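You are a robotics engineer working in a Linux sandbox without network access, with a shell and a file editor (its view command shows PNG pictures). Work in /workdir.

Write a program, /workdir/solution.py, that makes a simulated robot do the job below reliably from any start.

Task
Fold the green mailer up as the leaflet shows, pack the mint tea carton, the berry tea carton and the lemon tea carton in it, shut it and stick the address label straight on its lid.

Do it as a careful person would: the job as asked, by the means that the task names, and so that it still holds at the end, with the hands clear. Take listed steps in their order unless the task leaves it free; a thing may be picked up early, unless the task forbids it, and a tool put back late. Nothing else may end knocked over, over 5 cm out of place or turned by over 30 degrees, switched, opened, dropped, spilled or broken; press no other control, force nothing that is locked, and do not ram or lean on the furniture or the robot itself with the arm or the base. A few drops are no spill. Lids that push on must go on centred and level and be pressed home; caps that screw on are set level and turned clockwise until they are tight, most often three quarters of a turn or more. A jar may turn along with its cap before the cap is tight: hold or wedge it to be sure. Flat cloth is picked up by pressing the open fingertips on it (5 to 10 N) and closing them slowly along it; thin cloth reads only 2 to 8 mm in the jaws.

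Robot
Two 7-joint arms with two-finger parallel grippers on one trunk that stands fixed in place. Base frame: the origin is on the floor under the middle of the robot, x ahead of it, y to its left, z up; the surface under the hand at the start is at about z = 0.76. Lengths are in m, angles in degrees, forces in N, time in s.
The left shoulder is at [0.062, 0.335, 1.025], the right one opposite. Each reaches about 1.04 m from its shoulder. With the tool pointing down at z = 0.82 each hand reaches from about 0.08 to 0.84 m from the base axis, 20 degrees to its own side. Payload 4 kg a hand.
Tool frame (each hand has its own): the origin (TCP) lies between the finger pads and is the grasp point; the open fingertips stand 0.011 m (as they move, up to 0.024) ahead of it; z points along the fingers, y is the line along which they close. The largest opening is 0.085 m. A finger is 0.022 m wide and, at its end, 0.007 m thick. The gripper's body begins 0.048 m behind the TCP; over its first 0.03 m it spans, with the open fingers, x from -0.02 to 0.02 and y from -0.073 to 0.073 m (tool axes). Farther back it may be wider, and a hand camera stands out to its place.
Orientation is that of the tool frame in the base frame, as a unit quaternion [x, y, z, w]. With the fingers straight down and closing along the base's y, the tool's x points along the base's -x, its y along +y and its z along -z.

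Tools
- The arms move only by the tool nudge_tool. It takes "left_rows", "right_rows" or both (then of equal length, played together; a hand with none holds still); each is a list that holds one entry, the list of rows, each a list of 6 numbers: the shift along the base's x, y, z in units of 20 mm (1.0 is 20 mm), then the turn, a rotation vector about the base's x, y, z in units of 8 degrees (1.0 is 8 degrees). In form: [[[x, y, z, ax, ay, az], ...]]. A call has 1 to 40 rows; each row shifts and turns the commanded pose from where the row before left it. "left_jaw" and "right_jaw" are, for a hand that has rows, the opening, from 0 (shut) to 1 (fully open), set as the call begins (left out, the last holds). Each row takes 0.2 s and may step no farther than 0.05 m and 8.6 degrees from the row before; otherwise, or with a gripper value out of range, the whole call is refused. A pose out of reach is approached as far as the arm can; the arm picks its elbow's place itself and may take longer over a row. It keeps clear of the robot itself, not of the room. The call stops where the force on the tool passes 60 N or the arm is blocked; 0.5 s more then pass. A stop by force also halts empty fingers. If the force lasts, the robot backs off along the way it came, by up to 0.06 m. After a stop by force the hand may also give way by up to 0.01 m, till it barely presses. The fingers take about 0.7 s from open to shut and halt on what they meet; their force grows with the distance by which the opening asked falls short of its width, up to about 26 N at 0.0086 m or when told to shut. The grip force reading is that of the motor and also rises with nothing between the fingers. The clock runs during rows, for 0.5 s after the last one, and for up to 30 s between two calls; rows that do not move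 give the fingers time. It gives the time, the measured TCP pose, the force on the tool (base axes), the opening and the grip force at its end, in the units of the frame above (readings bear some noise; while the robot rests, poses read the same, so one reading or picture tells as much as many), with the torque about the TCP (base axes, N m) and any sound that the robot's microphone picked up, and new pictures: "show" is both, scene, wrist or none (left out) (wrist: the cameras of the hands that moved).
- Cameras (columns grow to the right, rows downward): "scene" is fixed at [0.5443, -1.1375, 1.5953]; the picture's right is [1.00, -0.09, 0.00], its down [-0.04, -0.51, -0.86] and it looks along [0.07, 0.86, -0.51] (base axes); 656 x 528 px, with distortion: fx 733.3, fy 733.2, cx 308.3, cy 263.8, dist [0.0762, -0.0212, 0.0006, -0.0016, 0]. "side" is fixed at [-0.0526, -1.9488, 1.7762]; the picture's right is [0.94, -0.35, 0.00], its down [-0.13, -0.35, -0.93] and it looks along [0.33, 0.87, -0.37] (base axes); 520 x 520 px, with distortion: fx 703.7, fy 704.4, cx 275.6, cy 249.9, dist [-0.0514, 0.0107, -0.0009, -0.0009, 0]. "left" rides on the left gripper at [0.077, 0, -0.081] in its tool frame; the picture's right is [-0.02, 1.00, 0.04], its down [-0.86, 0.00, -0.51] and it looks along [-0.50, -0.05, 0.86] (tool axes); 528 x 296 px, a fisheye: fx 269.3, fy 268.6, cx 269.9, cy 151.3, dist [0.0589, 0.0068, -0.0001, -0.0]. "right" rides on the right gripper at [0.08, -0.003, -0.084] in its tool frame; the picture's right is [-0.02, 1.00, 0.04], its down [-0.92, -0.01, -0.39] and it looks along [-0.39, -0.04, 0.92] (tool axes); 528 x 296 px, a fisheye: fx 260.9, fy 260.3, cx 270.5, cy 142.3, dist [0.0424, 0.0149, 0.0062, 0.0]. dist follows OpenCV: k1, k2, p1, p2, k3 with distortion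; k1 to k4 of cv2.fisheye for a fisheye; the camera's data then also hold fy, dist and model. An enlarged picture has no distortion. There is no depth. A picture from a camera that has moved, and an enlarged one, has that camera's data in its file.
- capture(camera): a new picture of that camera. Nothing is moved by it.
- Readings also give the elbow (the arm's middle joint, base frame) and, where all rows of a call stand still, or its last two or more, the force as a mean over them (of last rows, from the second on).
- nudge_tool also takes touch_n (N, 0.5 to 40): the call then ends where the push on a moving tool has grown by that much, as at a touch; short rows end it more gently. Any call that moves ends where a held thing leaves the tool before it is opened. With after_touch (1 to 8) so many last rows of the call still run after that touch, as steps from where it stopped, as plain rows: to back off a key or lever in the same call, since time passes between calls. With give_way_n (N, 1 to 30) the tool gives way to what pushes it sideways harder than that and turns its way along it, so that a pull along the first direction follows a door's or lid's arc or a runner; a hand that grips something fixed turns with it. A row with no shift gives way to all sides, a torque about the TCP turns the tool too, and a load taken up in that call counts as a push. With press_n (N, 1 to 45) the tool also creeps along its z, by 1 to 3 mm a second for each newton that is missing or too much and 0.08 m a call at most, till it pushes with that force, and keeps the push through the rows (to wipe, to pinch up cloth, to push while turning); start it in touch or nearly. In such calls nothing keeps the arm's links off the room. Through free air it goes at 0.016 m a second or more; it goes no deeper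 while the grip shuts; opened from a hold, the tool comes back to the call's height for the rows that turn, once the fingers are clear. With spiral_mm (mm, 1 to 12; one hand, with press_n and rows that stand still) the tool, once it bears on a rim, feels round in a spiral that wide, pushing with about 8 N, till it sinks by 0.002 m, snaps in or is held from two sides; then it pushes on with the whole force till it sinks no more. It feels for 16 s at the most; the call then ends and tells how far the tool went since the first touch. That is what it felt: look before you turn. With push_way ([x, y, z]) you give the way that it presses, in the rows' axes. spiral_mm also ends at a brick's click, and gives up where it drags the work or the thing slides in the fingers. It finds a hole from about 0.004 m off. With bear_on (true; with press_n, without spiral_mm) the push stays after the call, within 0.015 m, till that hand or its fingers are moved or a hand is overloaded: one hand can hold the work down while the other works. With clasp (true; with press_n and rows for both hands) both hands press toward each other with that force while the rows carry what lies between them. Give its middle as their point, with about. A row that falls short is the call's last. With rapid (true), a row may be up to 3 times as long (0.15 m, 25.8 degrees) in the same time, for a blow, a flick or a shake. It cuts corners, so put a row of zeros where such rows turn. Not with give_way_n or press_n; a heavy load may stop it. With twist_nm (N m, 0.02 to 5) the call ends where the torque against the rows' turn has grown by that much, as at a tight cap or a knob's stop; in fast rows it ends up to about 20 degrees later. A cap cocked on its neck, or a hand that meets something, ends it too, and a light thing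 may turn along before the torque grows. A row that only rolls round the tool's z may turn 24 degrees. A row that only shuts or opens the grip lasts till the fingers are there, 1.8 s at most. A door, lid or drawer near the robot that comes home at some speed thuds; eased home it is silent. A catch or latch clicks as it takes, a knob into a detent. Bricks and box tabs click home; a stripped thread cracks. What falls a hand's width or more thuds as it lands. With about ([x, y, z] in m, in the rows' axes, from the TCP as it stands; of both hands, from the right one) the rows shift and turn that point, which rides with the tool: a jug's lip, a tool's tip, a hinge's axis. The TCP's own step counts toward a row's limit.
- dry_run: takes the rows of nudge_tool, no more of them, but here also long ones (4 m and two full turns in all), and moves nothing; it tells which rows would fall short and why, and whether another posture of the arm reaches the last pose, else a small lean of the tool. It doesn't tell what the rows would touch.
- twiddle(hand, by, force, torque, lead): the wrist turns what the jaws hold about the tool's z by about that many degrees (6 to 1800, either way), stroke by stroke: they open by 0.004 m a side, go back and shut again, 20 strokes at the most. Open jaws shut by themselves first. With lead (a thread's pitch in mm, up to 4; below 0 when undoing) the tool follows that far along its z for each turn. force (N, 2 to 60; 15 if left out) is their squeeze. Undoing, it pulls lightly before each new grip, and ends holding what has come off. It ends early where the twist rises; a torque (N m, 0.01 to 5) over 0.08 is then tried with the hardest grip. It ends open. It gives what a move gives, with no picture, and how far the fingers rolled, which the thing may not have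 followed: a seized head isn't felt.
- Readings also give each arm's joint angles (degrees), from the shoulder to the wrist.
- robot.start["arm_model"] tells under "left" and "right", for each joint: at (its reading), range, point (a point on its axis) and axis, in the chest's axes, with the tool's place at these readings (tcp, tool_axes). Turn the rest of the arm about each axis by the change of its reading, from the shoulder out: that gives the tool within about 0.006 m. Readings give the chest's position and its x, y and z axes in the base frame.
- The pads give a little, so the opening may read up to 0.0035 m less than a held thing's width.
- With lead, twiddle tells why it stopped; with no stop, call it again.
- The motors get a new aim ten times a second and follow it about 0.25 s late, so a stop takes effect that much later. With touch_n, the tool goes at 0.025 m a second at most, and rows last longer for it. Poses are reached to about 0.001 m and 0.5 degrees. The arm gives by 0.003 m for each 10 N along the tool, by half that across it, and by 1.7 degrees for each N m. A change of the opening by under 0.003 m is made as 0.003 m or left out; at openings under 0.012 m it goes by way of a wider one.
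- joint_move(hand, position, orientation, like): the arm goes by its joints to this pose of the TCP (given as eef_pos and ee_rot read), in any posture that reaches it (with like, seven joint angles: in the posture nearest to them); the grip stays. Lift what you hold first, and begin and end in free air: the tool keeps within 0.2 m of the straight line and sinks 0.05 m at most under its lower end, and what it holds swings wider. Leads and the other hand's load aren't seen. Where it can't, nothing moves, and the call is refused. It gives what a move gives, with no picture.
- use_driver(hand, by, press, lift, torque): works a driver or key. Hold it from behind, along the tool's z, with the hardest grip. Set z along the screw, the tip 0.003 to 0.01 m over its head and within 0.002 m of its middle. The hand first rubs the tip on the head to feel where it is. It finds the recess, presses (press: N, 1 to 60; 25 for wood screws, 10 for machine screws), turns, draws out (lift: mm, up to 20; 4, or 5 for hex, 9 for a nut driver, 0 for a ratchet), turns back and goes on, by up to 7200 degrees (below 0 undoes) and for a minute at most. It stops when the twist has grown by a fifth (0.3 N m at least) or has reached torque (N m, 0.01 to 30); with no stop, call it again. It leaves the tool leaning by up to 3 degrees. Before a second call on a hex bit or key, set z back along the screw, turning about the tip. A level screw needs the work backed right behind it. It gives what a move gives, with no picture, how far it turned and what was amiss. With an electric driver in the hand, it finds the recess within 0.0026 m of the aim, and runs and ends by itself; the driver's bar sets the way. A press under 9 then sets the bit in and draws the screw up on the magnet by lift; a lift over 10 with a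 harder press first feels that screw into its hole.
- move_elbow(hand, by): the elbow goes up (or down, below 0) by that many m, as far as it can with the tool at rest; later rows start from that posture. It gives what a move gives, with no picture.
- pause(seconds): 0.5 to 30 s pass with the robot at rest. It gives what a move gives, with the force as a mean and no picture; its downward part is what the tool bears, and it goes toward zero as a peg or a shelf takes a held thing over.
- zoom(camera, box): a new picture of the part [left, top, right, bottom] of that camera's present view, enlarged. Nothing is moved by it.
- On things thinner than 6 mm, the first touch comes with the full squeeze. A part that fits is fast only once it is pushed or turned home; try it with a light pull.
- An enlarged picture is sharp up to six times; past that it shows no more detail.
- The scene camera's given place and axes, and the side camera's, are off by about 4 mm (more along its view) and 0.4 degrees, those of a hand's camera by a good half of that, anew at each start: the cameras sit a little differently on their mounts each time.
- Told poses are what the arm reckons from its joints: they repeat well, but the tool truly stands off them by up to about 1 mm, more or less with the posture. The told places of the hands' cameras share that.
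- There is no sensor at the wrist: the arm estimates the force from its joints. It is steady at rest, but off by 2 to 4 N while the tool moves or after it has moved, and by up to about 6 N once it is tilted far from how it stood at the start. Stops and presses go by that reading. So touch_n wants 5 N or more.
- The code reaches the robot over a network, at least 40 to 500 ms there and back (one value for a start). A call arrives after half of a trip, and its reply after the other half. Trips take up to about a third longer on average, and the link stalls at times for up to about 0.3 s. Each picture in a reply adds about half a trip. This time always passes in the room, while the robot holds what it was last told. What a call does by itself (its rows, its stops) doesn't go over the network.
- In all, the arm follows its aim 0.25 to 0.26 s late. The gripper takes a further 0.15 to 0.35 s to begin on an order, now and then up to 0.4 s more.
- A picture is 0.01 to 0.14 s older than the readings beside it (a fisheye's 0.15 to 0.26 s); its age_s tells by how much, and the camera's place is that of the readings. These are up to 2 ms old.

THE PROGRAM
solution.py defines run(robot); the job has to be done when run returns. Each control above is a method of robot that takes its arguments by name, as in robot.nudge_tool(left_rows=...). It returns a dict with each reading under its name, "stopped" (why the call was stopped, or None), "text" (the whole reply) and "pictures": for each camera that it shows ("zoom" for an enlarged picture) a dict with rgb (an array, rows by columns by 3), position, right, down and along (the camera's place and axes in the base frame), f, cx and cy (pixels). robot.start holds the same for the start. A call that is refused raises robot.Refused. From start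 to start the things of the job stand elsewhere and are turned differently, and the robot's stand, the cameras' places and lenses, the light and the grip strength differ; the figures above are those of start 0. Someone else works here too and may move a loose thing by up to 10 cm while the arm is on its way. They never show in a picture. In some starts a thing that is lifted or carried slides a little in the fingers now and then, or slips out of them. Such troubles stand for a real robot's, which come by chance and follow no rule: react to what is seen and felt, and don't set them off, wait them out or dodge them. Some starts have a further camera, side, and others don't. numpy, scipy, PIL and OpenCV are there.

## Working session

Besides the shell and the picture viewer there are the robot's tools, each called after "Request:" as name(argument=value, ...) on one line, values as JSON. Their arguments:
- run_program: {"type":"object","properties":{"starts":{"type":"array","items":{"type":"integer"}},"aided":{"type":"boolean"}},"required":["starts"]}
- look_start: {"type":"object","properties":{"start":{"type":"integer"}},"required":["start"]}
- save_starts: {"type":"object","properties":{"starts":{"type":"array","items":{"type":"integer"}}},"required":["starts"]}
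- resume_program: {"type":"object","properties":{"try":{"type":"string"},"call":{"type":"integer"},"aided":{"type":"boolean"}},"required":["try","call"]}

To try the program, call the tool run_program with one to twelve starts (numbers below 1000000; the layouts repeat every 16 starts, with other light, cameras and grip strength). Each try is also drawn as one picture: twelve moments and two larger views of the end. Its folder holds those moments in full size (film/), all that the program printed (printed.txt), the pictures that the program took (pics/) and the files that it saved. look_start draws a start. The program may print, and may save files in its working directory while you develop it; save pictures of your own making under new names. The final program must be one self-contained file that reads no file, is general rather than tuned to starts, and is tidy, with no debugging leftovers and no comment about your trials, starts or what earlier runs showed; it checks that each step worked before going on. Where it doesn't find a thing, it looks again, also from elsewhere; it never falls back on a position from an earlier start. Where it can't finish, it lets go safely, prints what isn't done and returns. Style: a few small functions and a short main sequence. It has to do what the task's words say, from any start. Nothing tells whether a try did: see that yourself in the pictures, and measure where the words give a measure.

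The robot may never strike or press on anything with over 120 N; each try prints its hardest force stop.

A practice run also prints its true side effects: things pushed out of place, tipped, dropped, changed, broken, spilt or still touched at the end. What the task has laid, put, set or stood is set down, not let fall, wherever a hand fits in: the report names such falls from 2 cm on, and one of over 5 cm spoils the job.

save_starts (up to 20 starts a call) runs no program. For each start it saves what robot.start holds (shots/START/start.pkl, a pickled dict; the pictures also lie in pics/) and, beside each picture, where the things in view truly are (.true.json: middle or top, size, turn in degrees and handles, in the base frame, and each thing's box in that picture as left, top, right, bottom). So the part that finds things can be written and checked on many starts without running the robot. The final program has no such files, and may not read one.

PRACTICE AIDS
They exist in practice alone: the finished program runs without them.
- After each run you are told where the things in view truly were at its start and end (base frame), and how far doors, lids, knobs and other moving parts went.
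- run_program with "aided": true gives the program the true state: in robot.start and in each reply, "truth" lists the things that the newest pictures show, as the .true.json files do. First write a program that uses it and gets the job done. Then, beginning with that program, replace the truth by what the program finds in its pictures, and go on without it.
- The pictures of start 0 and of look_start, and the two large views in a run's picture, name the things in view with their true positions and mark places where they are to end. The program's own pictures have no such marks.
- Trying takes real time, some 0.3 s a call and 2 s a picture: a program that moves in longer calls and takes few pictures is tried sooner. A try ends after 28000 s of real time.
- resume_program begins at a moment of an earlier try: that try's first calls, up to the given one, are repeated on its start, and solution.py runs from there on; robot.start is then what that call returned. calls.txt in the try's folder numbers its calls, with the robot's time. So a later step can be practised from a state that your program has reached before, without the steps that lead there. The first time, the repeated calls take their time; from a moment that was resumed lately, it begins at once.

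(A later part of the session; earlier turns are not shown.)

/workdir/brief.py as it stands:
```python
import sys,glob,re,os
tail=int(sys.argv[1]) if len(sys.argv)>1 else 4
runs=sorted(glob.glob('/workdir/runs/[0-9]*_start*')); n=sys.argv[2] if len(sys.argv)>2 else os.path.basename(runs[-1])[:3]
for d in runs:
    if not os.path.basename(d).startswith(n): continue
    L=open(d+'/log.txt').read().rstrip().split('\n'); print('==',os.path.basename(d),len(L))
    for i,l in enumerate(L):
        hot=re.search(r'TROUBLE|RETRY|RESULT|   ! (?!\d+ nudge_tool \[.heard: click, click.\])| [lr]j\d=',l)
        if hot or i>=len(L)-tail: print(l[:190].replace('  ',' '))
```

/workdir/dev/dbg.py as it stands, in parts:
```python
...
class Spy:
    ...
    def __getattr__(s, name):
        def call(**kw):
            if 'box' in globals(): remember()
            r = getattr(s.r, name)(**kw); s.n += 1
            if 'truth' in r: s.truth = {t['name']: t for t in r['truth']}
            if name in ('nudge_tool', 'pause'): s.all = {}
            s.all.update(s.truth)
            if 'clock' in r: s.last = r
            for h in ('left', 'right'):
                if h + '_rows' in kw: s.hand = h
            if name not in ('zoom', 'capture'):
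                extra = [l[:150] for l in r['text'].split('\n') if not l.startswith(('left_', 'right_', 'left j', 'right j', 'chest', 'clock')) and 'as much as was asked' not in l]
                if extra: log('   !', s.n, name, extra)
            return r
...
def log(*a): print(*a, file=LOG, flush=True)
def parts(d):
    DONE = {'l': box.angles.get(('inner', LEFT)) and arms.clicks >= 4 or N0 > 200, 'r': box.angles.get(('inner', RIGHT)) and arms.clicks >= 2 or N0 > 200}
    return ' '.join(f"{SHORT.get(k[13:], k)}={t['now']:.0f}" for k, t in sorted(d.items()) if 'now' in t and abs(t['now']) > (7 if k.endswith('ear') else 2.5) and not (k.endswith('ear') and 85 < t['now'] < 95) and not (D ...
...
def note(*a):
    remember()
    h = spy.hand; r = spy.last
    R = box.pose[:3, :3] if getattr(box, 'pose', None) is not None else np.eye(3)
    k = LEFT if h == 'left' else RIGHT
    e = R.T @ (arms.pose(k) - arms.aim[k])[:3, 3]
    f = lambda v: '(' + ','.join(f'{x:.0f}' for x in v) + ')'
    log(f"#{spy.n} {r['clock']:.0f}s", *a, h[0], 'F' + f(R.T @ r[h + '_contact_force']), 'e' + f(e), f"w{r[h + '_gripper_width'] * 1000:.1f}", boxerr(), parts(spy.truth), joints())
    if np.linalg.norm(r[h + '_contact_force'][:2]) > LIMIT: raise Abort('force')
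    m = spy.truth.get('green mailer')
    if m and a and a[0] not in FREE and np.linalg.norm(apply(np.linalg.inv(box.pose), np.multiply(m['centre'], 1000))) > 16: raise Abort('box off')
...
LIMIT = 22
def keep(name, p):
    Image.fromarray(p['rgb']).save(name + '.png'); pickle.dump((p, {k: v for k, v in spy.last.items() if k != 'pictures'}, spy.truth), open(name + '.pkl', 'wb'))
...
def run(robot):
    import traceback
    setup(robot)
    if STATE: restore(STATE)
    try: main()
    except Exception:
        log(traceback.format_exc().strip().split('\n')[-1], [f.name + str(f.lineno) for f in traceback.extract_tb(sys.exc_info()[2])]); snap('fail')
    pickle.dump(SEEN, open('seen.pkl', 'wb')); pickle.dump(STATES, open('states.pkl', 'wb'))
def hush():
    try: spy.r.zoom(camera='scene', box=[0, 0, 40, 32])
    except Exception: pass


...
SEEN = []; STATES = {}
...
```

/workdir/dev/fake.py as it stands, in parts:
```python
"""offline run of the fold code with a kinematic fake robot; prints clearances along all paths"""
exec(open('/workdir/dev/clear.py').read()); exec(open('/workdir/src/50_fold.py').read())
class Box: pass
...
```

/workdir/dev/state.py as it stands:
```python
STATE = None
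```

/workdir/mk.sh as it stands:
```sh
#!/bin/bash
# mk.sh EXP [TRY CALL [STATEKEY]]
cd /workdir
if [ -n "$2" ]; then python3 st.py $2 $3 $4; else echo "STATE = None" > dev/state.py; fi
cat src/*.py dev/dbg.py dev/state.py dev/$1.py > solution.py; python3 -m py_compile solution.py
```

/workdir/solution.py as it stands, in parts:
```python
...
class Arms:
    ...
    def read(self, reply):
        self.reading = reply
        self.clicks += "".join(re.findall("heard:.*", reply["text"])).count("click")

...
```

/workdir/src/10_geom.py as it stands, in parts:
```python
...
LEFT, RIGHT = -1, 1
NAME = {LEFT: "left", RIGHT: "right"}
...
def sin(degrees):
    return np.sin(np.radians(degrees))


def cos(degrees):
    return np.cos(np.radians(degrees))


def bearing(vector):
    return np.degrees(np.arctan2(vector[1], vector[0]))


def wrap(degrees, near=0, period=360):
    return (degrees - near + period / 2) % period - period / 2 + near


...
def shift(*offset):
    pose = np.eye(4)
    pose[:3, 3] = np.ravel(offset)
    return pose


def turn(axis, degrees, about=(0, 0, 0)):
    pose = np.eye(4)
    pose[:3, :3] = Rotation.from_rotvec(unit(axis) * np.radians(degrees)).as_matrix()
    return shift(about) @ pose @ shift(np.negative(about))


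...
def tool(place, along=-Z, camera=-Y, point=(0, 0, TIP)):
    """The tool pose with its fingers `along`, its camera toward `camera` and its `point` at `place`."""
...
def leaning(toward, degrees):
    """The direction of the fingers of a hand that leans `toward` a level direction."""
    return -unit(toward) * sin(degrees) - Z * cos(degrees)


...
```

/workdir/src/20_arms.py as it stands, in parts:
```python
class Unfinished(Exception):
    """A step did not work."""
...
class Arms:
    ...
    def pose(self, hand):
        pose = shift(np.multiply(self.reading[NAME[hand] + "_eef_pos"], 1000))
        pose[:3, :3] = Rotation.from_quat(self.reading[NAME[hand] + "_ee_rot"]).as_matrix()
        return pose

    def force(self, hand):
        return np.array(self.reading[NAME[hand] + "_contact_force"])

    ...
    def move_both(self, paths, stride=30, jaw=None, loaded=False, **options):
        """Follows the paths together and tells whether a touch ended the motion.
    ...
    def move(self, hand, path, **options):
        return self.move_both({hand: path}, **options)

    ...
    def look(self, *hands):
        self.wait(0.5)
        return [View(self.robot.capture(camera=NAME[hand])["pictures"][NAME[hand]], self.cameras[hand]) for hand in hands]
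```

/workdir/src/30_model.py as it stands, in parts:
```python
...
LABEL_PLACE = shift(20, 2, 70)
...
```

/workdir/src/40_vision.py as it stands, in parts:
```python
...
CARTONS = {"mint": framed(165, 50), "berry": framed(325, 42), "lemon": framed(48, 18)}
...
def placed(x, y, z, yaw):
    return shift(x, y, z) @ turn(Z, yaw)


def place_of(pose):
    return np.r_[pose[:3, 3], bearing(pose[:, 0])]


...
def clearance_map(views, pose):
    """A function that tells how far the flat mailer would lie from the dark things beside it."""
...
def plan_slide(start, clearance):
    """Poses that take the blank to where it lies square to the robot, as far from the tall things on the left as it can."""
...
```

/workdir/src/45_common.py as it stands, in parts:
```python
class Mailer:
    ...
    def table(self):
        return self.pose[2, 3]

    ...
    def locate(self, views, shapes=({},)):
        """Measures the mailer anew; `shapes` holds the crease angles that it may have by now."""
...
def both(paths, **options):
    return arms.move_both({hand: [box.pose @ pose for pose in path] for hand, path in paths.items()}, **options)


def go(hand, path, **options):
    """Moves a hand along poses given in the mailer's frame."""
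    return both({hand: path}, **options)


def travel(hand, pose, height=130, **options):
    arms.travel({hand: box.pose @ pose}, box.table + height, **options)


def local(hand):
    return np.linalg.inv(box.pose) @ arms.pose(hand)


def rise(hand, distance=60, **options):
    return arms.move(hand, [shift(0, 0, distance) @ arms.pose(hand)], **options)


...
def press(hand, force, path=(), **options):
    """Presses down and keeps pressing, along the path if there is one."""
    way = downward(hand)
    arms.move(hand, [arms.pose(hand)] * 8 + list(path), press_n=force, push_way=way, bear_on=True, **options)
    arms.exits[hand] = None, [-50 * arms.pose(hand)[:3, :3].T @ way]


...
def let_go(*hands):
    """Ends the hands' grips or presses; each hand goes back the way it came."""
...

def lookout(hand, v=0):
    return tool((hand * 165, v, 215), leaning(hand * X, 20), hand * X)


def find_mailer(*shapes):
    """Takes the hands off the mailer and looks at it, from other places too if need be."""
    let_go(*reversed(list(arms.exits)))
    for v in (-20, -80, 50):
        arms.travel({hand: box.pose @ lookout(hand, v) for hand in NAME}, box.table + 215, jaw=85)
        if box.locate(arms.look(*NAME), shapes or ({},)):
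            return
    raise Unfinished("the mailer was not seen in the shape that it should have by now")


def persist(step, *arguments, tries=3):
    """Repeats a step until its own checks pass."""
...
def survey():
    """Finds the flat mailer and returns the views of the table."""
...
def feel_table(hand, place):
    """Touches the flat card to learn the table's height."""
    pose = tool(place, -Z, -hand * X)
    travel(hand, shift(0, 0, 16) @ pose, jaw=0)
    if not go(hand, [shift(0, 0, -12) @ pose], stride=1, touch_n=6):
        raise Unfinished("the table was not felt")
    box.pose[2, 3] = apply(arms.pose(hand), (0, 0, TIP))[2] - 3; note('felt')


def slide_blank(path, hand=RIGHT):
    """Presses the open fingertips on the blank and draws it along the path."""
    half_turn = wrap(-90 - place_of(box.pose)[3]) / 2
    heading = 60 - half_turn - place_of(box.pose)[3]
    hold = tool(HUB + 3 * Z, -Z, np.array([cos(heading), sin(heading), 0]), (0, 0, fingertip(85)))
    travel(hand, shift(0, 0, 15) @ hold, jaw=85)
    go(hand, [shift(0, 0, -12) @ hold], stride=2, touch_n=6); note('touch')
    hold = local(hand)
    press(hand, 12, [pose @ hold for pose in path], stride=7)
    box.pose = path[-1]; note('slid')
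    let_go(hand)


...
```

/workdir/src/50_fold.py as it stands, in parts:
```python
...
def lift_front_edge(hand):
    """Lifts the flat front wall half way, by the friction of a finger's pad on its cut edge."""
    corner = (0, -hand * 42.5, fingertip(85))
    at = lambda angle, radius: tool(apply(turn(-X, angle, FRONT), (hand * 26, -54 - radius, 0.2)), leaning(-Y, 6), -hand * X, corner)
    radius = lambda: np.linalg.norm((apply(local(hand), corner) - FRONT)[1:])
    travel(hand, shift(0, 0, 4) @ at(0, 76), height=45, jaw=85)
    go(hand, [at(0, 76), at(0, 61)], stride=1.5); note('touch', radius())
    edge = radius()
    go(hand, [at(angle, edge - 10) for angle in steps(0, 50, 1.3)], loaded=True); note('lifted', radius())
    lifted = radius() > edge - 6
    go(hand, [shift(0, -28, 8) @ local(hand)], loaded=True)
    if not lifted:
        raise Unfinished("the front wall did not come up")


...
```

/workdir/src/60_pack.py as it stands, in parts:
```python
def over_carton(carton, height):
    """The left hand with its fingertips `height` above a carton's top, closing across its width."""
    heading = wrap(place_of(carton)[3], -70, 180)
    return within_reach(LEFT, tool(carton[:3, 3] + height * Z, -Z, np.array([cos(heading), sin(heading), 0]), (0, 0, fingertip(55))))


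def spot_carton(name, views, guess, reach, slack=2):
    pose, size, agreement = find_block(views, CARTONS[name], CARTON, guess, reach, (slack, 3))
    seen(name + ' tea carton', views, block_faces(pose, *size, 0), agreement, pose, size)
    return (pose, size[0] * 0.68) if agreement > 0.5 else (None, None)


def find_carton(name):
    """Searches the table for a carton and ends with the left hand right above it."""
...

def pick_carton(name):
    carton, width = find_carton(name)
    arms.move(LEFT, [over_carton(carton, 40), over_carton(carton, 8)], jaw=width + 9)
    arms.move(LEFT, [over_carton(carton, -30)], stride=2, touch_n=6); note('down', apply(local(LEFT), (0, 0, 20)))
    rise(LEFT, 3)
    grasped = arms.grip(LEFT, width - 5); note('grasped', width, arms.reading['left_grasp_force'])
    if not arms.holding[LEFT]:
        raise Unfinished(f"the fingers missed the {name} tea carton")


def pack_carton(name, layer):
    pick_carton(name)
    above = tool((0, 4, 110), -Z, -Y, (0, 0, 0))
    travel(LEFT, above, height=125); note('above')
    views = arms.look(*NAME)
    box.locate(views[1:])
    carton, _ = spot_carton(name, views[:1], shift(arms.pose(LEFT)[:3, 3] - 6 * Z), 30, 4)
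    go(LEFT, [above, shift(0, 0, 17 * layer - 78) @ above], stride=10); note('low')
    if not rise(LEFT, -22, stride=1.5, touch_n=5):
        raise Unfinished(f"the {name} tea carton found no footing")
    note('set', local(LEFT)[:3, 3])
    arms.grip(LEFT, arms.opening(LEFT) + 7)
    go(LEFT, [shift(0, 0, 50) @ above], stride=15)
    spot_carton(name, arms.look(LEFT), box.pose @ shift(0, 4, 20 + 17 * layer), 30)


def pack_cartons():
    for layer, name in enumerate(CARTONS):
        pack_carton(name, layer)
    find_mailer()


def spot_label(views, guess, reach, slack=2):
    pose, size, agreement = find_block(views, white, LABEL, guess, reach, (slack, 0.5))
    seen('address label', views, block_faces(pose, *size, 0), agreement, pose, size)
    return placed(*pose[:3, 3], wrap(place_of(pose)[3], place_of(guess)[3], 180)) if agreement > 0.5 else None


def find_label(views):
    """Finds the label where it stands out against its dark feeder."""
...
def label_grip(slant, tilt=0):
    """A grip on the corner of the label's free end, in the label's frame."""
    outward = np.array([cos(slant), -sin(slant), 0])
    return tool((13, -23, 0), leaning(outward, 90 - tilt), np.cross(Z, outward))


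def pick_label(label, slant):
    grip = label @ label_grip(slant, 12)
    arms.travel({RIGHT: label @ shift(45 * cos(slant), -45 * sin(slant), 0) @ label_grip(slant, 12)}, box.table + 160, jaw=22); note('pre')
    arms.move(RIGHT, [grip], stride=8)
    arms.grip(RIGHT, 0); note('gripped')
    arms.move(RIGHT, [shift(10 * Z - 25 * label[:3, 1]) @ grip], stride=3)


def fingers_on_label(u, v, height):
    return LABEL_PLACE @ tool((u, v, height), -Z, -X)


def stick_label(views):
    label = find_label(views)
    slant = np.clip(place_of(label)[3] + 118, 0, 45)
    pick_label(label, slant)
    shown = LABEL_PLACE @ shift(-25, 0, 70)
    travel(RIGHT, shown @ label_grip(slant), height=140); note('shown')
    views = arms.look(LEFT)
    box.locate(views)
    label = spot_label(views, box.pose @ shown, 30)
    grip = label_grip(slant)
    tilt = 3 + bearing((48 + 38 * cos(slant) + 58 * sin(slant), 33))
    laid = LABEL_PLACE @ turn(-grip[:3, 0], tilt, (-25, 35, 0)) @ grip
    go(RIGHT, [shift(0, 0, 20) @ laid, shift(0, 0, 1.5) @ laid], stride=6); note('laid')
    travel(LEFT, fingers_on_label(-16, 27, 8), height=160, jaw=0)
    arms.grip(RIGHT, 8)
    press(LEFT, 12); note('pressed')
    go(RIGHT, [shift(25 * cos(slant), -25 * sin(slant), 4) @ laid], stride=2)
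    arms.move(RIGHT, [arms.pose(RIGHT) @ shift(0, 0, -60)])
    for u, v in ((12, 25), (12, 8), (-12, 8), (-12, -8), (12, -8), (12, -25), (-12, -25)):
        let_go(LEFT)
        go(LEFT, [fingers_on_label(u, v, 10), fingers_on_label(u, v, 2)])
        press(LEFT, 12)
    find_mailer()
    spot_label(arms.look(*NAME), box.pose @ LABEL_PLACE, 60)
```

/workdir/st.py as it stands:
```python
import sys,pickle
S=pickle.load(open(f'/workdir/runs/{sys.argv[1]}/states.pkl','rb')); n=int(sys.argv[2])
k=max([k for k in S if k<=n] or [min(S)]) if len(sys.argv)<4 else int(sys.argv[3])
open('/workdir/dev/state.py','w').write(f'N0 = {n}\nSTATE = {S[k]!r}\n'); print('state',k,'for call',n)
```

```bash
cd /workdir && head -13 runs/048_start16/log.txt | cut -c1-150; python3 - <<'EOF'
p='/workdir/dev/dbg.py'; s=open(p).read()
a=s.index("    if np.linalg.norm(r[h + '_contact_force'][:2]) > LIMIT"); b=s.index("def keep(")
s=s[:a]+s[b:]
s=s.replace("""log(f"#{spy.n} {r['clock']:.0f}s", *a,""","""log(f"#{spy.n}", *[f'{x:.1f}' if isinstance(x, float) else x for x in a],""")
open(p,'w').write(s)
EOF
ls -l --time-style=full-iso runs/048_start*/log.txt runs/048_start*/solution.py
```

```text
#9 [0] see mailer q=1.00 [566.8  85.  760.3 -99.9] err [ 1.  -0.   0.3  0.1] tilt 0 
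   goal [506.6  49.  760.3 -90. ]
#11 28s touch r F(-0,-1,2) e(0,0,0) w85.3 box(-1,0,1,-0,t0)  
#12 32s slid r F(-1,5,9) e(0,0,0) w86.3 box(-7,10,1,-4,t0)  
#15 41s felt r F(-1,-0,1) e(0,0,0) w0.0 box(-7,10,1,-4,t0)  
#19 [1] see mailer q=0.99 [516.8  55.5 759.9 -93.7] err [ 0.6 -0.1 -0.1  0.3] tilt 0  | 
#24 70s felt r F(-0,1,-0) e(0,0,0) w0.0 box(-1,0,1,-0,t0)  
#26 75s touch 61.95838936290381 r F(-0,-4,5) e(-1,-1,2) w85.3 box(-1,0,1,-0,t0)  
#27 84s lifted 52.414632985955635 r F(1,-6,-2) e(-0,-2,-2) w84.0 box(-1,0,1,-0,t0)  
   TROUBLE fold_front_wall the front wall did not come up
#33 [2] see mailer q=0.72 [516.7  56.  760.  -93.7] err [ 0.  -0.3  0.   0.3] tilt 0 F=101 | 
#33 [3] see mailer q=0.81 [516.8  56.  760.  -93.7] err [ 0.  -0.2  0.   0.3] tilt 0 F=36 | 
#33 [4] see mailer q=0.99 [516.7  55.9 760.  -93.7] err [ 0.1 -0.3  0.   0.3] tilt 0 F=1 | 
-rw-r--r-- 1 agent agent  1925 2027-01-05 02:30:17.272083709 +0000 runs/048_start16/log.txt
-rw-r--r-- 1 agent agent 54056 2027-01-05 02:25:08.477609858 +0000 runs/048_start16/solution.py
-rw-r--r-- 1 agent agent  1342 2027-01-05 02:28:44.324079266 +0000 runs/048_start20/log.txt
-rw-r--r-- 1 agent agent 54056 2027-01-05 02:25:06.114928977 +0000 runs/048_start20/solution.py
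```

```bash
cd /workdir && python3 - <<'EOF'
import json,glob
for i in range(16):
    T={}
    for f in glob.glob(f'shots/{i}/pics/*.true.json'):
        d=json.load(open(f)); d=d if isinstance(d,list) else d.get('things',d)
        for t in d: T[t['name']]=t
    m=T['green mailer']; print(i,[round(c*1000) for c in m['centre'][:2]],m['yaw'],end=' | ')
EOF
python3 - <<'EOF'
p='/workdir/src/45_common.py'; s=open(p).read()
a=s.index('def slide_blank'); 
s=s[:a]+'''def slide_blank(path):
    """Presses both hands' fingertips on the blank and draws it along the path."""
    midway = turn(Z, wrap(place_of(path[-1])[3] - place_of(box.pose)[3]) / 2) @ box.pose
    across = midway[:3, :3].T @ -Y
    tips = {hand: tool(hand * 96 * across, leaning(hand * across, 8), hand * across) for hand in NAME}
    arms.travel({hand: box.pose @ shift(0, 0, 12) @ tip for hand, tip in tips.items()}, box.table + 130, jaw=0)
    arms.move_both({hand: [pose @ shift(0, 0, -1.5) @ tip for pose in [box.pose] * 3 + path] for hand, tip in tips.items()}, stride=7)
    box.pose = path[-1]; note('slid', arms.force(LEFT))
    both({hand: [shift(0, 0, 30) @ tip] for hand, tip in tips.items()}, loaded=True)


def square_blank():
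    """Turns the flat mailer square to the robot; returns the first views of the table."""
    views = survey()
    path = plan_slide(box.pose, clearance_map(views, box.pose)); log('   goal', place_of(path[-1]), len(path))
    start = box.pose.copy()
    feel_table(RIGHT, (0, 0, 0))
    for stroke in np.array_split(np.array(path), (len(path) + 2) // 3):
        stroke[:, 2, 3] = box.table
        expect_blank(start)
        slide_blank(list(stroke))
        start = stroke[-1]
    expect_blank(start)
    return views


def expect_blank(pose):
    find_mailer()
    if np.abs(place_of(np.linalg.inv(pose) @ box.pose) / (12, 12, 20, 4)).max() > 1:
        raise Unfinished("the flat mailer does not lie where it should")
'''
s=s.replace("pose = tool(place, -Z, -hand * X)\n    travel(hand, shift(0, 0, 16)","pose = tool(place, -Z, hand * box.pose[1, :3])\n    travel(hand, shift(0, 0, 16)")
open(p,'w').write(s)
p='/workdir/src/50_fold.py'; s=open(p).read()
s=s.replace("-54 - radius, 0.2)), leaning(-Y, 6)","-54 - radius, -0.7)), leaning(-Y, 4)")
open(p,'w').write(s)
EOF
```

```text
0 [567, 86] -100.0 | 1 [479, -114] -84.0 | 2 [609, 132] -104.0 | 3 [606, 152] -126.0 | 4 [508, -15] -87.0 | 5 [551, 19] -120.0 | 6 [579, -112] -135.0 | 7 [474, 17] -82.0 | 8 [482, 87] -123.0 | 9 [594, 12] 30.0 | 10 [587, 14] -81.0 | 11 [439, 116] -120.0 | 12 [532, 79] -49.0 | 13 [501, 53] -137.0 | 14 [503, 50] -107.0 | 15 [549, 53] -131.0 | 
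```

```bash
cd /workdir && python3 - <<'EOF'
p='/workdir/src/45_common.py'; s=open(p).read()
s=s.replace('''def lookout(hand, v=0):
    return tool((hand * 165, v, 215), leaning(hand * X, 20), hand * X)''','''def lookout(hand, ahead=-20):
    return tool(box.pose[:3, 3] + (ahead, -hand * 165, 215), leaning(-hand * Y, 20), -hand * Y)''')
s=s.replace('''    for v in (-20, -80, 50):
        arms.travel({hand: box.pose @ lookout(hand, v) for''','''    for ahead in (-20, -80, 50):
        arms.travel({hand: lookout(hand, ahead) for''')
open(p,'w').write(s)
p='/workdir/src/60_pack.py'; s=open(p).read()
a=s.index('def pick_carton'); b=s.index('def spot_label')
s=s[:a]+'''def pick_carton(name):
    carton, width = find_carton(name)
    arms.move(LEFT, [over_carton(carton, 40)] * 4 + [over_carton(carton, 8)], jaw=width + 8)
    arms.exits[LEFT] = width + 8, [(0, 0, -90)]
    arms.move(LEFT, [over_carton(carton, -30)], stride=2, touch_n=6)
    depth = (over_carton(carton, 0) - arms.pose(LEFT))[2, 3]; note('down', depth)
    rise(LEFT, np.clip(depth - 13, 1, 3))
    arms.grip(LEFT, width - 6); note('grasped', width, arms.reading['left_grasp_force'])
    if depth < 7 or not arms.holding[LEFT]:
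        raise Unfinished(f"the fingers missed the {name} tea carton")


def pack_carton(name, layer):
    """Lays a carton on the stack in the middle of the mailer."""
    let_go(LEFT)
    pick_carton(name)
    place, above = shift(0, 4, 20 + 17 * layer), tool((0, 4, 112), point=(0, 0, 0))
    rise(LEFT, 30, stride=8)
    box.locate(arms.look(RIGHT))
    travel(LEFT, above, height=115, stride=20); note('above')
    go(LEFT, [shift(0, 0, 17 * layer - 76) @ above], stride=10); note('low')
    if not rise(LEFT, -22, stride=1.5, touch_n=5):
        raise Unfinished(f"the {name} tea carton found no footing")
    note('set', local(LEFT)[:3, 3])
    let_go(LEFT)
    go(LEFT, [shift(0, 0, 50) @ above])
    carton, _ = spot_carton(name, arms.look(LEFT), box.pose @ place, 30)
    if carton is None or np.abs(carton - box.pose @ place)[:2, 3].max() > 10:
        raise Unfinished(f"the {name} tea carton does not lie in its place")


def pack_cartons():
    find_mailer()
    for layer, name in enumerate(CARTONS):
        persist(pack_carton, name, layer)
    find_mailer()


'''+s[b:]
a=s.index('def stick_label')
s=s[:a]+'''def stick_label(views):
    label = find_label(views)
    slant = np.clip(place_of(label)[3] + 118, 0, 45)
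    pick_label(label, slant)
    shown = LABEL_PLACE @ shift(-25, 0, 70)
    travel(RIGHT, shown @ label_grip(slant), height=140); note('shown')
    views = arms.look(LEFT)
    box.locate(views)
    label = spot_label(views, box.pose @ shown, 30)
    grip = label_grip(slant); log('   in hand', label is not None and place_of(np.linalg.inv(arms.pose(RIGHT) @ np.linalg.inv(grip)) @ label))
    tilt = 3 + bearing((48 + 38 * cos(slant) + 58 * sin(slant), 33))
    laid = LABEL_PLACE @ turn(-grip[:3, 0], tilt, (-25, 35, 0)) @ grip
    go(RIGHT, [shift(0, 0, 20) @ laid, shift(0, 0, 1.5) @ laid], stride=6); note('laid')
    travel(LEFT, fingers_on_label(-16, 27, 8), height=160, jaw=0)
    arms.grip(RIGHT, 8)
    press(LEFT, 12); note('pressed')
    go(RIGHT, [shift(25 * cos(slant), -25 * sin(slant), 4) @ laid], stride=2)
    arms.move(RIGHT, [arms.pose(RIGHT) @ shift(0, 0, -60)])
    for u, v in ((12, 25), (12, 8), (-12, 8), (-12, -8), (12, -8), (12, -25), (-12, -25)):
        let_go(LEFT)
        go(LEFT, [fingers_on_label(u, v, 10), fingers_on_label(u, v, 2)])
        press(LEFT, 12)
    find_mailer({"lid": 90})
    spot_label(arms.look(*NAME), box.pose @ LABEL_PLACE, 60)
'''
open(p,'w').write(s)
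p='/workdir/dev/dbg.py'; s=open(p).read()
s=s.replace("    pickle.dump(SEEN,","    try: result()\n    except Exception as e: log('no result', e)\n    pickle.dump(SEEN,")
s=s.replace("            s.all.update(s.truth)\n","            s.all.update(s.truth); EVER.update(s.truth)\n")
s+='''
EVER = {}
def rel(name):
    m, t = EVER['green mailer'], EVER[name]
    T = lambda t, k: placed(t['centre'][0] * 1000, t['centre'][1] * 1000, t['foot_top_z'][k] * 1000, t['yaw'])
    return f"{name[:5]} {place_of(np.linalg.inv(T(m, 0)) @ T(t, 1)).round()} t{t['tilt']}"
def result():
    if EVER: log('RESULT', *[rel(n) for n in ('mint tea carton', 'berry tea carton', 'lemon tea carton', 'address label')], parts(EVER))
    hush()
'''
open(p,'w').write(s)
EOF
./mk.sh x1
```

```text
(no output)
```

Request:
run_program(starts=[20,16,25,17], aided=true)

```text
start 20: the program ran to its end; ended at 499 s after 188 calls; force stops 0; side effects: none; picture: runs/049_start20/film.png
truly, at the start (base frame, m): green mailer middle [0.508, -0.015, 0.769], turned -87.0 degrees; mint tea carton middle [0.686, 0.309, 0.784], turned -83.0 degrees; green mailer inside top [0.512, -0.014, 0.77], turned -87.0 degrees; berry tea carton middle [0.533, 0.317, 0.784], turned 121.0 degrees; lemon tea carton middle [0.619, 0.327, 0.784], turned 86.0 degrees; address label middle [0.482, -0.356, 0.843], turned -75.0 degrees; green mailer right front ear middle [0.427, -0.127, 0.769], turned to -0.0 degrees (shut 90.0, open 0.0); green mailer front wall middle [0.421, -0.019, 0.769], turned to 0.0 degrees (shut 90.0, open 0.0); green mailer right outer wall middle [0.514, -0.137, 0.769], turned to -0.0 degrees (shut 90.0, open 0.0); green mailer right wall top middle [0.516, -0.174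, 0.769], turned to 0.0 degrees (shut 90.0, open 0.0); green mailer right inner wall middle [0.517, -0.211, 0.769], turned to 0.0 degrees (shut 90.0, open 0.0); green mailer right back ear middle [0.6, -0.119, 0.769], turned to 0.0 degrees (shut 90.0, open 0.0); green mailer back wall middle [0.596, -0.011, 0.769], turned to -0.0 degrees (shut 90.0, open 0.0); green mailer left inner wall middle [0.499, 0.182, 0.769], turned to 0.0 degrees (shut 90.0, open 0.0); green mailer left front ear middle [0.417, 0.09, 0.769], turned to -0.0 degrees (shut 90.0, open 0.0); tea carton board middle [0.606, 0.322, 0.771], turned 88.0 degrees
truly, at the end (base frame, m): green mailer middle [0.519, -0.021, 0.769], turned -89.0 degrees; mint tea carton middle [0.686, 0.309, 0.784], turned -83.0 degrees; green mailer inside top [0.523, -0.021, 0.77], turned -89.0 degrees; berry tea carton middle [0.533, 0.317, 0.784], turned 121.0 degrees; lemon tea carton middle [0.619, 0.327, 0.784], turned 86.0 degrees; address label middle [0.482, -0.356, 0.843], turned -75.0 degrees; green mailer right wall top middle [0.521, -0.106, 0.838], turned to 69.5 degrees (shut 90.0, open 0.0); green mailer right inner wall middle [0.521, -0.102, 0.806], turned to 109.1 degrees (shut 90.0, open 0.0); green mailer right outer wall middle [0.521, -0.11, 0.803], turned to 89.8 degrees (shut 90.0, open 0.0); green mailer right back ear middle [0.556, -0.106, 0.804], turned to 89.5 degrees (shut 90.0, open 0.0); green mailer right front ear middle [0.487, -0.107, 0.803], turned to 89.5 degrees (shut 90.0, open 0.0); green mailer right lid wing middle [0.614, -0.121, 0.879], turned to 1.2 degrees (shut 90.0, open 0.0); green mailer lid middle [0.612, -0.019, 0.879], turned to -26.4 degrees (shut 90.0, open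 0.0); green mailer back wall middle [0.578, -0.02, 0.803], turned to 81.8 degrees (shut 90.0, open 0.0); green mailer front wall middle [0.462, -0.022, 0.802], turned to 84.5 degrees (shut 90.0, open 0.0); green mailer left inner wall middle [0.516, 0.145, 0.844], turned to 1.2 degrees (shut 90.0, open 0.0)
truly, parts that move: green mailer right front ear turns from 90 (shut) to 0 (open) degrees: -0 at the start, -14.8 to 151.1 on the way, 89.5 at the end; green mailer front wall turns from 90 (shut) to 0 (open) degrees: 0 at the start, 0 to 142.2 on the way, 84.5 at the end; green mailer right outer wall turns from 90 (shut) to 0 (open) degrees: -0 at the start, -0 to 90.4 on the way, 89.8 at the end; green mailer right wall top turns from 90 (shut) to 0 (open) degrees: 0 at the start, 0 to 94.3 on the way, 69.5 at the end; green mailer right inner wall turns from 90 (shut) to 0 (open) degrees: 0 at the start, 0 to 111 on the way, 109.1 at the end; green mailer right back ear turns from 90 (shut) to 0 (open) degrees: 0 at the start, -0.9 to 153.2 on the way, 89.5 at the end; green mailer back wall turns from 90 (shut) to 0 (open) degrees: -0 at the start, -0.2 to 138.3 on the way, 81.8 at the end; green mailer left inner wall turns from 90 (shut) to 0 (open) degrees: 0 at the start, 0 to 7.4 on the way, 1.2 at the end

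start 16: the program ran to its end; ended at 568 s after 202 calls; force stops 0; side effects: none; picture: runs/049_start16/film.png
truly, at the start (base frame, m): green mailer middle [0.567, 0.086, 0.761], turned -100.0 degrees; mint tea carton middle [0.446, 0.412, 0.776], turned 104.0 degrees; green mailer inside top [0.571, 0.085, 0.763], turned -100.0 degrees; berry tea carton middle [0.515, 0.448, 0.776], turned 115.0 degrees; lemon tea carton middle [0.583, 0.468, 0.776], turned -70.0 degrees; address label middle [0.535, -0.247, 0.835], turned -115.0 degrees; tea carton board middle [0.519, 0.431, 0.764], turned -68.0 degrees; green mailer left inner wall middle [0.601, 0.279, 0.761], turned to 0.0 degrees (shut 90.0, open 0.0); green mailer left wall top middle [0.595, 0.243, 0.761], turned to 0.0 degrees (shut 90.0, open 0.0); green mailer left front ear middle [0.501, 0.208, 0.761], turned to -0.0 degrees (shut 90.0, open 0.0); green mailer right front ear middle [0.463, -0.007, 0.761], turned to -0.0 degrees (shut 90.0, open 0.0); green mailer right wall top middle [0.539, -0.072, 0.761], turned to 0.0 degrees (shut 90.0, open 0.0); green mailer right inner wall middle [0.533, -0.108, 0.761], turned to 0.0 degrees (shut 90.0, open 0.0); green mailer left outer wall middle [0.588, 0.206, 0.761], turned to -0.0 degrees (shut 90.0, open 0.0); green mailer right outer wall middle [0.546, -0.035, 0.761], turned to -0.0 degrees (shut 90.0, open 0.0); green mailer front wall middle [0.481, 0.101, 0.761], turned to 0.0 degrees (shut 90.0, open 0.0)
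truly, at the end (base frame, m): green mailer middle [0.458, 0.026, 0.761], turned -88.0 degrees; mint tea carton middle [0.446, 0.412, 0.776], turned 104.0 degrees; green mailer inside top [0.462, 0.026, 0.763], turned -88.0 degrees; berry tea carton middle [0.515, 0.448, 0.776], turned 115.0 degrees; lemon tea carton middle [0.583, 0.468, 0.776], turned -70.0 degrees; address label middle [0.535, -0.247, 0.835], turned -115.0 degrees; green mailer left inner wall middle [0.452, 0.194, 0.834], turned to 1.1 degrees (shut 90.0, open 0.0); green mailer right inner wall middle [0.462, -0.076, 0.838], turned to 46.0 degrees (shut 90.0, open 0.0); green mailer left lid wing middle [0.548, 0.131, 0.871], turned to 0.4 degrees (shut 90.0, open 0.0); green mailer right lid wing middle [0.556, -0.073, 0.871], turned to 1.0 degrees (shut 90.0, open 0.0); green mailer right wall top middle [0.463, -0.105, 0.817], turned to 51.4 degrees (shut 90.0, open 0.0); green mailer left wall top middle [0.453, 0.167, 0.809], turned to 1.0 degrees (shut 90.0, open 0.0); green mailer right outer wall middle [0.462, -0.085, 0.788], turned to 50.2 degrees (shut 90.0, open 0.0); green mailer right front ear middle [0.428, -0.061, 0.796], turned to 88.8 degrees (shut 90.0, open 0.0); green mailer right back ear middle [0.496, -0.058, 0.797], turned to 90.2 degrees (shut 90.0, open 0.0); green mailer left outer wall middle [0.454, 0.139, 0.784], turned to 41.5 degrees (shut 90.0, open 0.0)
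truly, parts that move: green mailer left inner wall turns from 90 (shut) to 0 (open) degrees: 0 at the start, 0 to 7 on the way, 1.1 at the end; green mailer left wall top turns from 90 (shut) to 0 (open) degrees: 0 at the start, 0 to 7.8 on the way, 1 at the end; green mailer left front ear turns from 90 (shut) to 0 (open) degrees: -0 at the start, -14.9 to 151.5 on the way, 88.7 at the end; green mailer right front ear turns from 90 (shut) to 0 (open) degrees: -0 at the start, -14.9 to 150.7 on the way, 88.8 at the end; green mailer right wall top turns from 90 (shut) to 0 (open) degrees: 0 at the start, 0 to 94.9 on the way, 51.4 at the end; green mailer right inner wall turns from 90 (shut) to 0 (open) degrees: 0 at the start, 0 to 85.1 on the way, 46 at the end; green mailer left outer wall turns from 90 (shut) to 0 (open) degrees: -0 at the start, -0 to 81.8 on the way, 41.5 at the end; green mailer right outer wall turns from 90 (shut) to 0 (open) degrees: -0 at the start, -0 to 90.3 on the way, 50.2 at the end

start 25: the program ran to its end; ended at 177 s after 69 calls; force stops 0; side effects: none; picture: runs/049_start25/film.png
truly, at the start (base frame, m): green mailer middle [0.594, 0.012, 0.754], turned 30.0 degrees; mint tea carton middle [0.478, 0.366, 0.768], turned 85.0 degrees; green mailer inside top [0.592, 0.015, 0.755], turned 30.0 degrees; berry tea carton middle [0.545, 0.351, 0.768], turned 82.0 degrees; lemon tea carton middle [0.643, 0.338, 0.768], turned -81.0 degrees; address label middle [0.528, -0.276, 0.828], turned -93.0 degrees; tea carton board middle [0.561, 0.352, 0.756], turned -99.0 degrees; green mailer left wall top middle [0.456, -0.069, 0.754], turned to 0.0 degrees (shut 90.0, open 0.0); green mailer left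 outer wall middle [0.488, -0.05, 0.754], turned to -0.0 degrees (shut 90.0, open 0.0); green mailer left inner wall middle [0.424, -0.087, 0.754], turned to 0.0 degrees (shut 90.0, open 0.0); green mailer tuck flap middle [0.464, 0.234, 0.754], turned to 0.0 degrees (shut 90.0, open 0.0); green mailer left back ear middle [0.456, 0.032, 0.754], turned to 0.0 degrees (shut 90.0, open 0.0); green mailer left front ear middle [0.544, -0.118, 0.754], turned to -0.0 degrees (shut 90.0, open 0.0); green mailer right lid wing middle [0.594, 0.214, 0.754], turned to 0.0 degrees (shut 90.0, open 0.0); green mailer lid middle [0.506, 0.163, 0.754], turned to -0.0 degrees (shut 90.0, open 0.0); green mailer left lid wing middle [0.418, 0.111, 0.754], turned to 0.0 degrees (shut 90.0, open 0.0)
truly, at the end (base frame, m): green mailer middle [0.534, 0.013, 0.754], turned -37.0 degrees; mint tea carton middle [0.478, 0.366, 0.768], turned 85.0 degrees; green mailer inside top [0.536, 0.016, 0.756], turned -37.0 degrees; berry tea carton middle [0.545, 0.351, 0.768], turned 82.0 degrees; lemon tea carton middle [0.643, 0.338, 0.768], turned -81.0 degrees; address label middle [0.528, -0.276, 0.828], turned -93.0 degrees; green mailer left back ear middle [0.499, 0.148, 0.754], turned to 0.1 degrees (shut 90.0, open 0.0); green mailer left lid wing middle [0.557, 0.214, 0.754], turned to 0.0 degrees (shut 90.0, open 0.0); green mailer right front ear middle [0.569, -0.122, 0.754], turned to 0.0 degrees (shut 90.0, open 0.0); green mailer front wall middle [0.481, -0.057, 0.754], turned to -0.0 degrees (shut 90.0, open 0.0); label feeder middle [0.576, -0.278, 0.79], turned -93.0 degrees; green mailer left wall top middle [0.406, 0.109, 0.754], turned to -0.0 degrees (shut 90.0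, open 0.0); green mailer left outer wall middle [0.436, 0.087, 0.754], turned to 0.0 degrees (shut 90.0, open 0.0); green mailer left inner wall middle [0.377, 0.131, 0.754], turned to -0.0 degrees (shut 90.0, open 0.0); green mailer back wall middle [0.587, 0.084, 0.754], turned to 0.0 degrees (shut 90.0, open 0.0); green mailer lid middle [0.639, 0.153, 0.754], turned to 0.0 degrees (shut 90.0, open 0.0)
truly, parts that move: green mailer left wall top turns from 90 (shut) to 0 (open) degrees: 0 at the start, 0 to 0 on the way, -0 at the end; green mailer left outer wall turns from 90 (shut) to 0 (open) degrees: -0 at the start, -0 to -0 on the way, 0 at the end; green mailer left inner wall turns from 90 (shut) to 0 (open) degrees: 0 at the start, 0 to 0 on the way, -0 at the end; green mailer tuck flap turns from 90 (shut) to 0 (open) degrees: 0 at the start, 0 to 0 on the way, -0 at the end; green mailer left back ear turns from 90 (shut) to 0 (open) degrees: 0 at the start, 0 to 0.1 on the way, 0.1 at the end; green mailer left front ear turns from 90 (shut) to 0 (open) degrees: -0 at the start, -0 to -0 on the way, 0 at the end; green mailer right lid wing turns from 90 (shut) to 0 (open) degrees: 0 at the start, 0 to 0 on the way, 0 at the end; green mailer lid turns from 90 (shut) to 0 (open) degrees: -0 at the start, -0 to -0 on the way, 0 at the end

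start 17: the program ran to its end; ended at 230 s after 83 calls; force stops 0; side effects: parcel front is still touched; parcel left back ear is still touched; picture: runs/049_start17/film.png
truly, at the start (base frame, m): green mailer middle [0.479, -0.114, 0.761], turned -84.0 degrees; mint tea carton middle [0.442, 0.25, 0.775], turned 92.0 degrees; green mailer inside top [0.483, -0.113, 0.763], turned -84.0 degrees; berry tea carton middle [0.613, 0.233, 0.775], turned -106.0 degrees; lemon tea carton middle [0.518, 0.243, 0.775], turned 93.0 degrees; address label middle [0.4, -0.415, 0.835], turned -115.0 degrees; green mailer right outer wall middle [0.49, -0.236, 0.761], turned to -0.0 degrees (shut 90.0, open 0.0); green mailer right wall top middle [0.494, -0.273, 0.761], turned to 0.0 degrees (shut 90.0, open 0.0); green mailer right back ear middle [0.575, -0.214, 0.761], turned to 0.0 degrees (shut 90.0, open 0.0); green mailer right inner wall middle [0.498, -0.309, 0.761], turned to 0.0 degrees (shut 90.0, open 0.0); green mailer right front ear middle [0.403, -0.23, 0.761], turned to -0.0 degrees (shut 90.0, open 0.0); green mailer back wall middle [0.566, -0.105, 0.761], turned to -0.0 degrees (shut 90.0, open 0.0); green mailer front wall middle [0.391, -0.122, 0.761], turned to 0.0 degrees (shut 90.0, open 0.0); green mailer right lid wing middle [0.662, -0.199, 0.761], turned to 0.0 degrees (shut 90.0, open 0.0); green mailer lid middle [0.652, -0.097, 0.761], turned to -0.0 degrees (shut 90.0, open 0.0); label feeder middle [0.444, -0.435, 0.797], turned -115.0 degrees
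truly, at the end (base frame, m): green mailer middle [0.52, -0.107, 0.762], turned -90.0 degrees; mint tea carton middle [0.442, 0.25, 0.775], turned 92.0 degrees; green mailer inside top [0.524, -0.107, 0.763], turned -90.0 degrees; berry tea carton middle [0.613, 0.233, 0.775], turned -106.0 degrees; lemon tea carton middle [0.518, 0.243, 0.775], turned 93.0 degrees; address label middle [0.4, -0.415, 0.835], turned -115.0 degrees; green mailer left back ear middle [0.57, -0.034, 0.8], turned to 118.2 degrees (shut 90.0, open 0.0); green mailer front wall middle [0.465, -0.107, 0.796], turned to 87.3 degrees (shut 90.0, open 0.0); green mailer back wall middle [0.59, -0.107, 0.792], turned to 63.9 degrees (shut 90.0, open 0.0); green mailer right front ear middle [0.463, -0.216, 0.795], turned to -5.1 degrees (shut 90.0, open 0.0); green mailer lid middle [0.646, -0.107, 0.854], turned to -25.7 degrees (shut 90.0, open 0.0); green mailer left front ear middle [0.489, -0.022, 0.795], turned to 88.6 degrees (shut 90.0, open 0.0); green mailer left lid wing middle [0.646, -0.005, 0.854], turned to -0.6 degrees (shut 90.0, open 0.0); green mailer right outer wall middle [0.521, -0.23, 0.762], turned to 0.1 degrees (shut 90.0, open 0.0); green mailer left outer wall middle [0.52, 0.015, 0.762], turned to 0.3 degrees (shut 90.0, open 0.0); green mailer right wall top middle [0.521, -0.267, 0.762], turned to 1.1 degrees (shut 90.0, open 0.0)
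truly, parts that move: green mailer right outer wall turns from 90 (shut) to 0 (open) degrees: -0 at the start, -0 to 5 on the way, 0.1 at the end; green mailer right wall top turns from 90 (shut) to 0 (open) degrees: 0 at the start, 0 to 2.6 on the way, 1.1 at the end; green mailer right back ear turns from 90 (shut) to 0 (open) degrees: 0 at the start, -0.9 to 0 on the way, -0.9 at the end; green mailer right inner wall turns from 90 (shut) to 0 (open) degrees: 0 at the start, 0 to 1.9 on the way, 1.2 at the end; green mailer right front ear turns from 90 (shut) to 0 (open) degrees: -0 at the start, -16.9 to -0 on the way, -5.1 at the end; green mailer back wall turns from 90 (shut) to 0 (open) degrees: -0 at the start, -0 to 137.9 on the way, 63.9 at the end; green mailer front wall turns from 90 (shut) to 0 (open) degrees: 0 at the start, 0 to 142.6 on the way, 87.3 at the end; green mailer right lid wing turns from 90 (shut) to 0 (open) degrees: 0 at the start, 0 to 1.3 on the way, 1.3 at the end
```

```bash
cd /workdir; python3 brief.py 6
```

```text
== 049_start16 72
#50 bent [6.5 0.8 8.2] r F(4,-8,9) e(1,-6,1) w3.2 box(-0,-9,1,1,t0) B=102 F=82 lid=-19 rj7=173
#51 bent [ 4.3 1. 20.3] r F(3,-6,6) e(0,3,1) w3.2 box(0,2,1,1,t0) B=143 F=72 Lbe=-10 lid=-49 rj7=175
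#102 ear r F(2,0,-1) e(-0,0,0) w3.2 box(-0,-0,2,0,t0) B=72 F=88 lid=-31 Rbe=153 rj6=109
#117 tipped r F(-3,1,2) e(-0,1,-0) w2.7 box(6,1,32,0,t20) B=72 F=88 Ro=20 rj7=166
  TROUBLE roll_in the fingers missed the card
  TROUBLE roll_in the fingers missed the card
  ! 175 nudge_tool ['stopped in row 2 (right hand): the held thing left the tool; the commanded pose is now the measured one']
  TROUBLE roll_in the fingers missed the card
  ! 184 nudge_tool ['stopped in row 2 (right hand): the held thing left the tool; the commanded pose is now the measured one']
  TROUBLE roll_in the fingers missed the card
  ! 193 nudge_tool ['stopped in row 2 (right hand): the held thing left the tool; the commanded pose is now the measured one']
#197 [20] see mailer q=0.62 [458.2 25.2 759.9 -87.8] err [ 0.8 0.1 -0.1 0.2] tilt 0 F=85 B=83 lid=-30 Lo=44 Ro=55 | Lo=42 Ri=46 Ro=50 Rt=51
<run_path>.Unfinished: the fingers missed the card ['run1175', 'main1214', 'fold_tray890', 'fold634', 'fold628', 'roll_in856', 'hold_square847', 'take586', 'pinch577']
   all: Lo=42 Ri=46 Ro=50 Rt=51
RESULT mint [-386.  1.  24. -168.] t0 berry [-420.  72.  24. -157.] t0 lemon [-437. 140.  24.  18.] t0 addre [276. 67. 76. -27.] t0 B=83 F=85 Lo=42 lid=-30 Ri=46 Ro=50 Rt=51
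== 049_start17 32
#50 bent [0.7 0.3 0.7] r F(1,-6,1) e(0,0,0) w2.8 box(0,2,1,0,t0) B=138 F=72 lid=-49 rj4=135
  ! 76 nudge_tool ['left hand out of reach, approached as far as the arm can: row 21 (row 21: joint 4 at its end (1 is at the shoulder); short by 0.006 m and 7.0 degrees)']
  TROUBLE fold_ears a hand could not reach its place
  ! 78 nudge_tool ['left hand out of reach, approached as far as the arm can: row 1 (row 1: joint 4 at its end (1 is at the shoulder); short by 0.028 m and 0.0 degrees)']
<run_path>.Unfinished: a hand could not reach its place ['run1175', 'main1214', 'fold_tray885', 'fold631', 'find_mailer604', 'let_go595', 'move176', 'move_both164']
   all: B=64 F=87 Lbe=118 lid=-26
RESULT mint [-357. -78.  24. -178.] t0 berry [-340.  93.  24. -16.] t0 lemon [-350.  -2.  24. -177.] t0 addre [ 308. -120.  76. -25.] t0 B=64 F=87 Lbe=118 lid=-26
== 049_start20 64
#176 top [ 83.5 -29.8 72. ] r F(1,3,48) e(0,0,0) w0.0 box(0,-1,2,-0,t0) B=82 F=84 lid=-26 Ri=109 Ro=90 Rt=70 
#179 top [83.7 26.5 71.9] r F(0,5,46) e(0,0,0) w0.0 box(0,-1,2,-0,t0) B=82 F=84 lid=-26 Ri=108 Ro=90 Rt=70 
#182 top [82.8 -0.8 72.1] r F(1,2,46) e(0,0,0) w0.0 box(0,-1,2,-0,t0) B=82 F=84 lid=-26 Ri=108 Ro=90 Rt=70 
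<run_path>.Unfinished: a side wall's tabs did not click home ['run1175', 'main1214', 'fold_tray891', 'lock_tabs878']
   all: B=82 F=84 lid=-26 Ri=109 Ro=90 Rt=70
RESULT mint [-327. 173.  26.  6.] t0 berry [-338.  20.  26. -150.] t0 lemon [-346. 106.  26. 175.] t0 addre [334. -43. 76. 14.] t0 B=82 F=84 Lo=43 lid=-26 Ri=109 Ro=90 Rt=70
== 049_start25 26
  RETRY square_blank the flat mailer does not lie where it should
  RETRY square_blank the flat mailer does not lie where it should
#59 slid [-3.5 -5. 11.3] r F(5,2,9) e(3,3,6) w0.0 box(21,9,1,15,t0) 
#64 [10] see mailer q=0.96 [533.7 12.9 752.6 -36.9] err [-0.2 -0.3 -0.4 0.1] tilt 0 | 
  RETRY square_blank the flat mailer does not lie where it should
<run_path>.Unfinished: the flat mailer does not lie where it should ['run1175', 'main1213', 'persist616', 'square_blank679', 'expect_blank689']
   all: 
RESULT mint [-257. 248.  23. 122.] t0 berry [-195. 277.  23. 119.] t0 lemon [-109. 325.  23. -44.] t0 addre [ 169. -234.  75. -56.] t0
```

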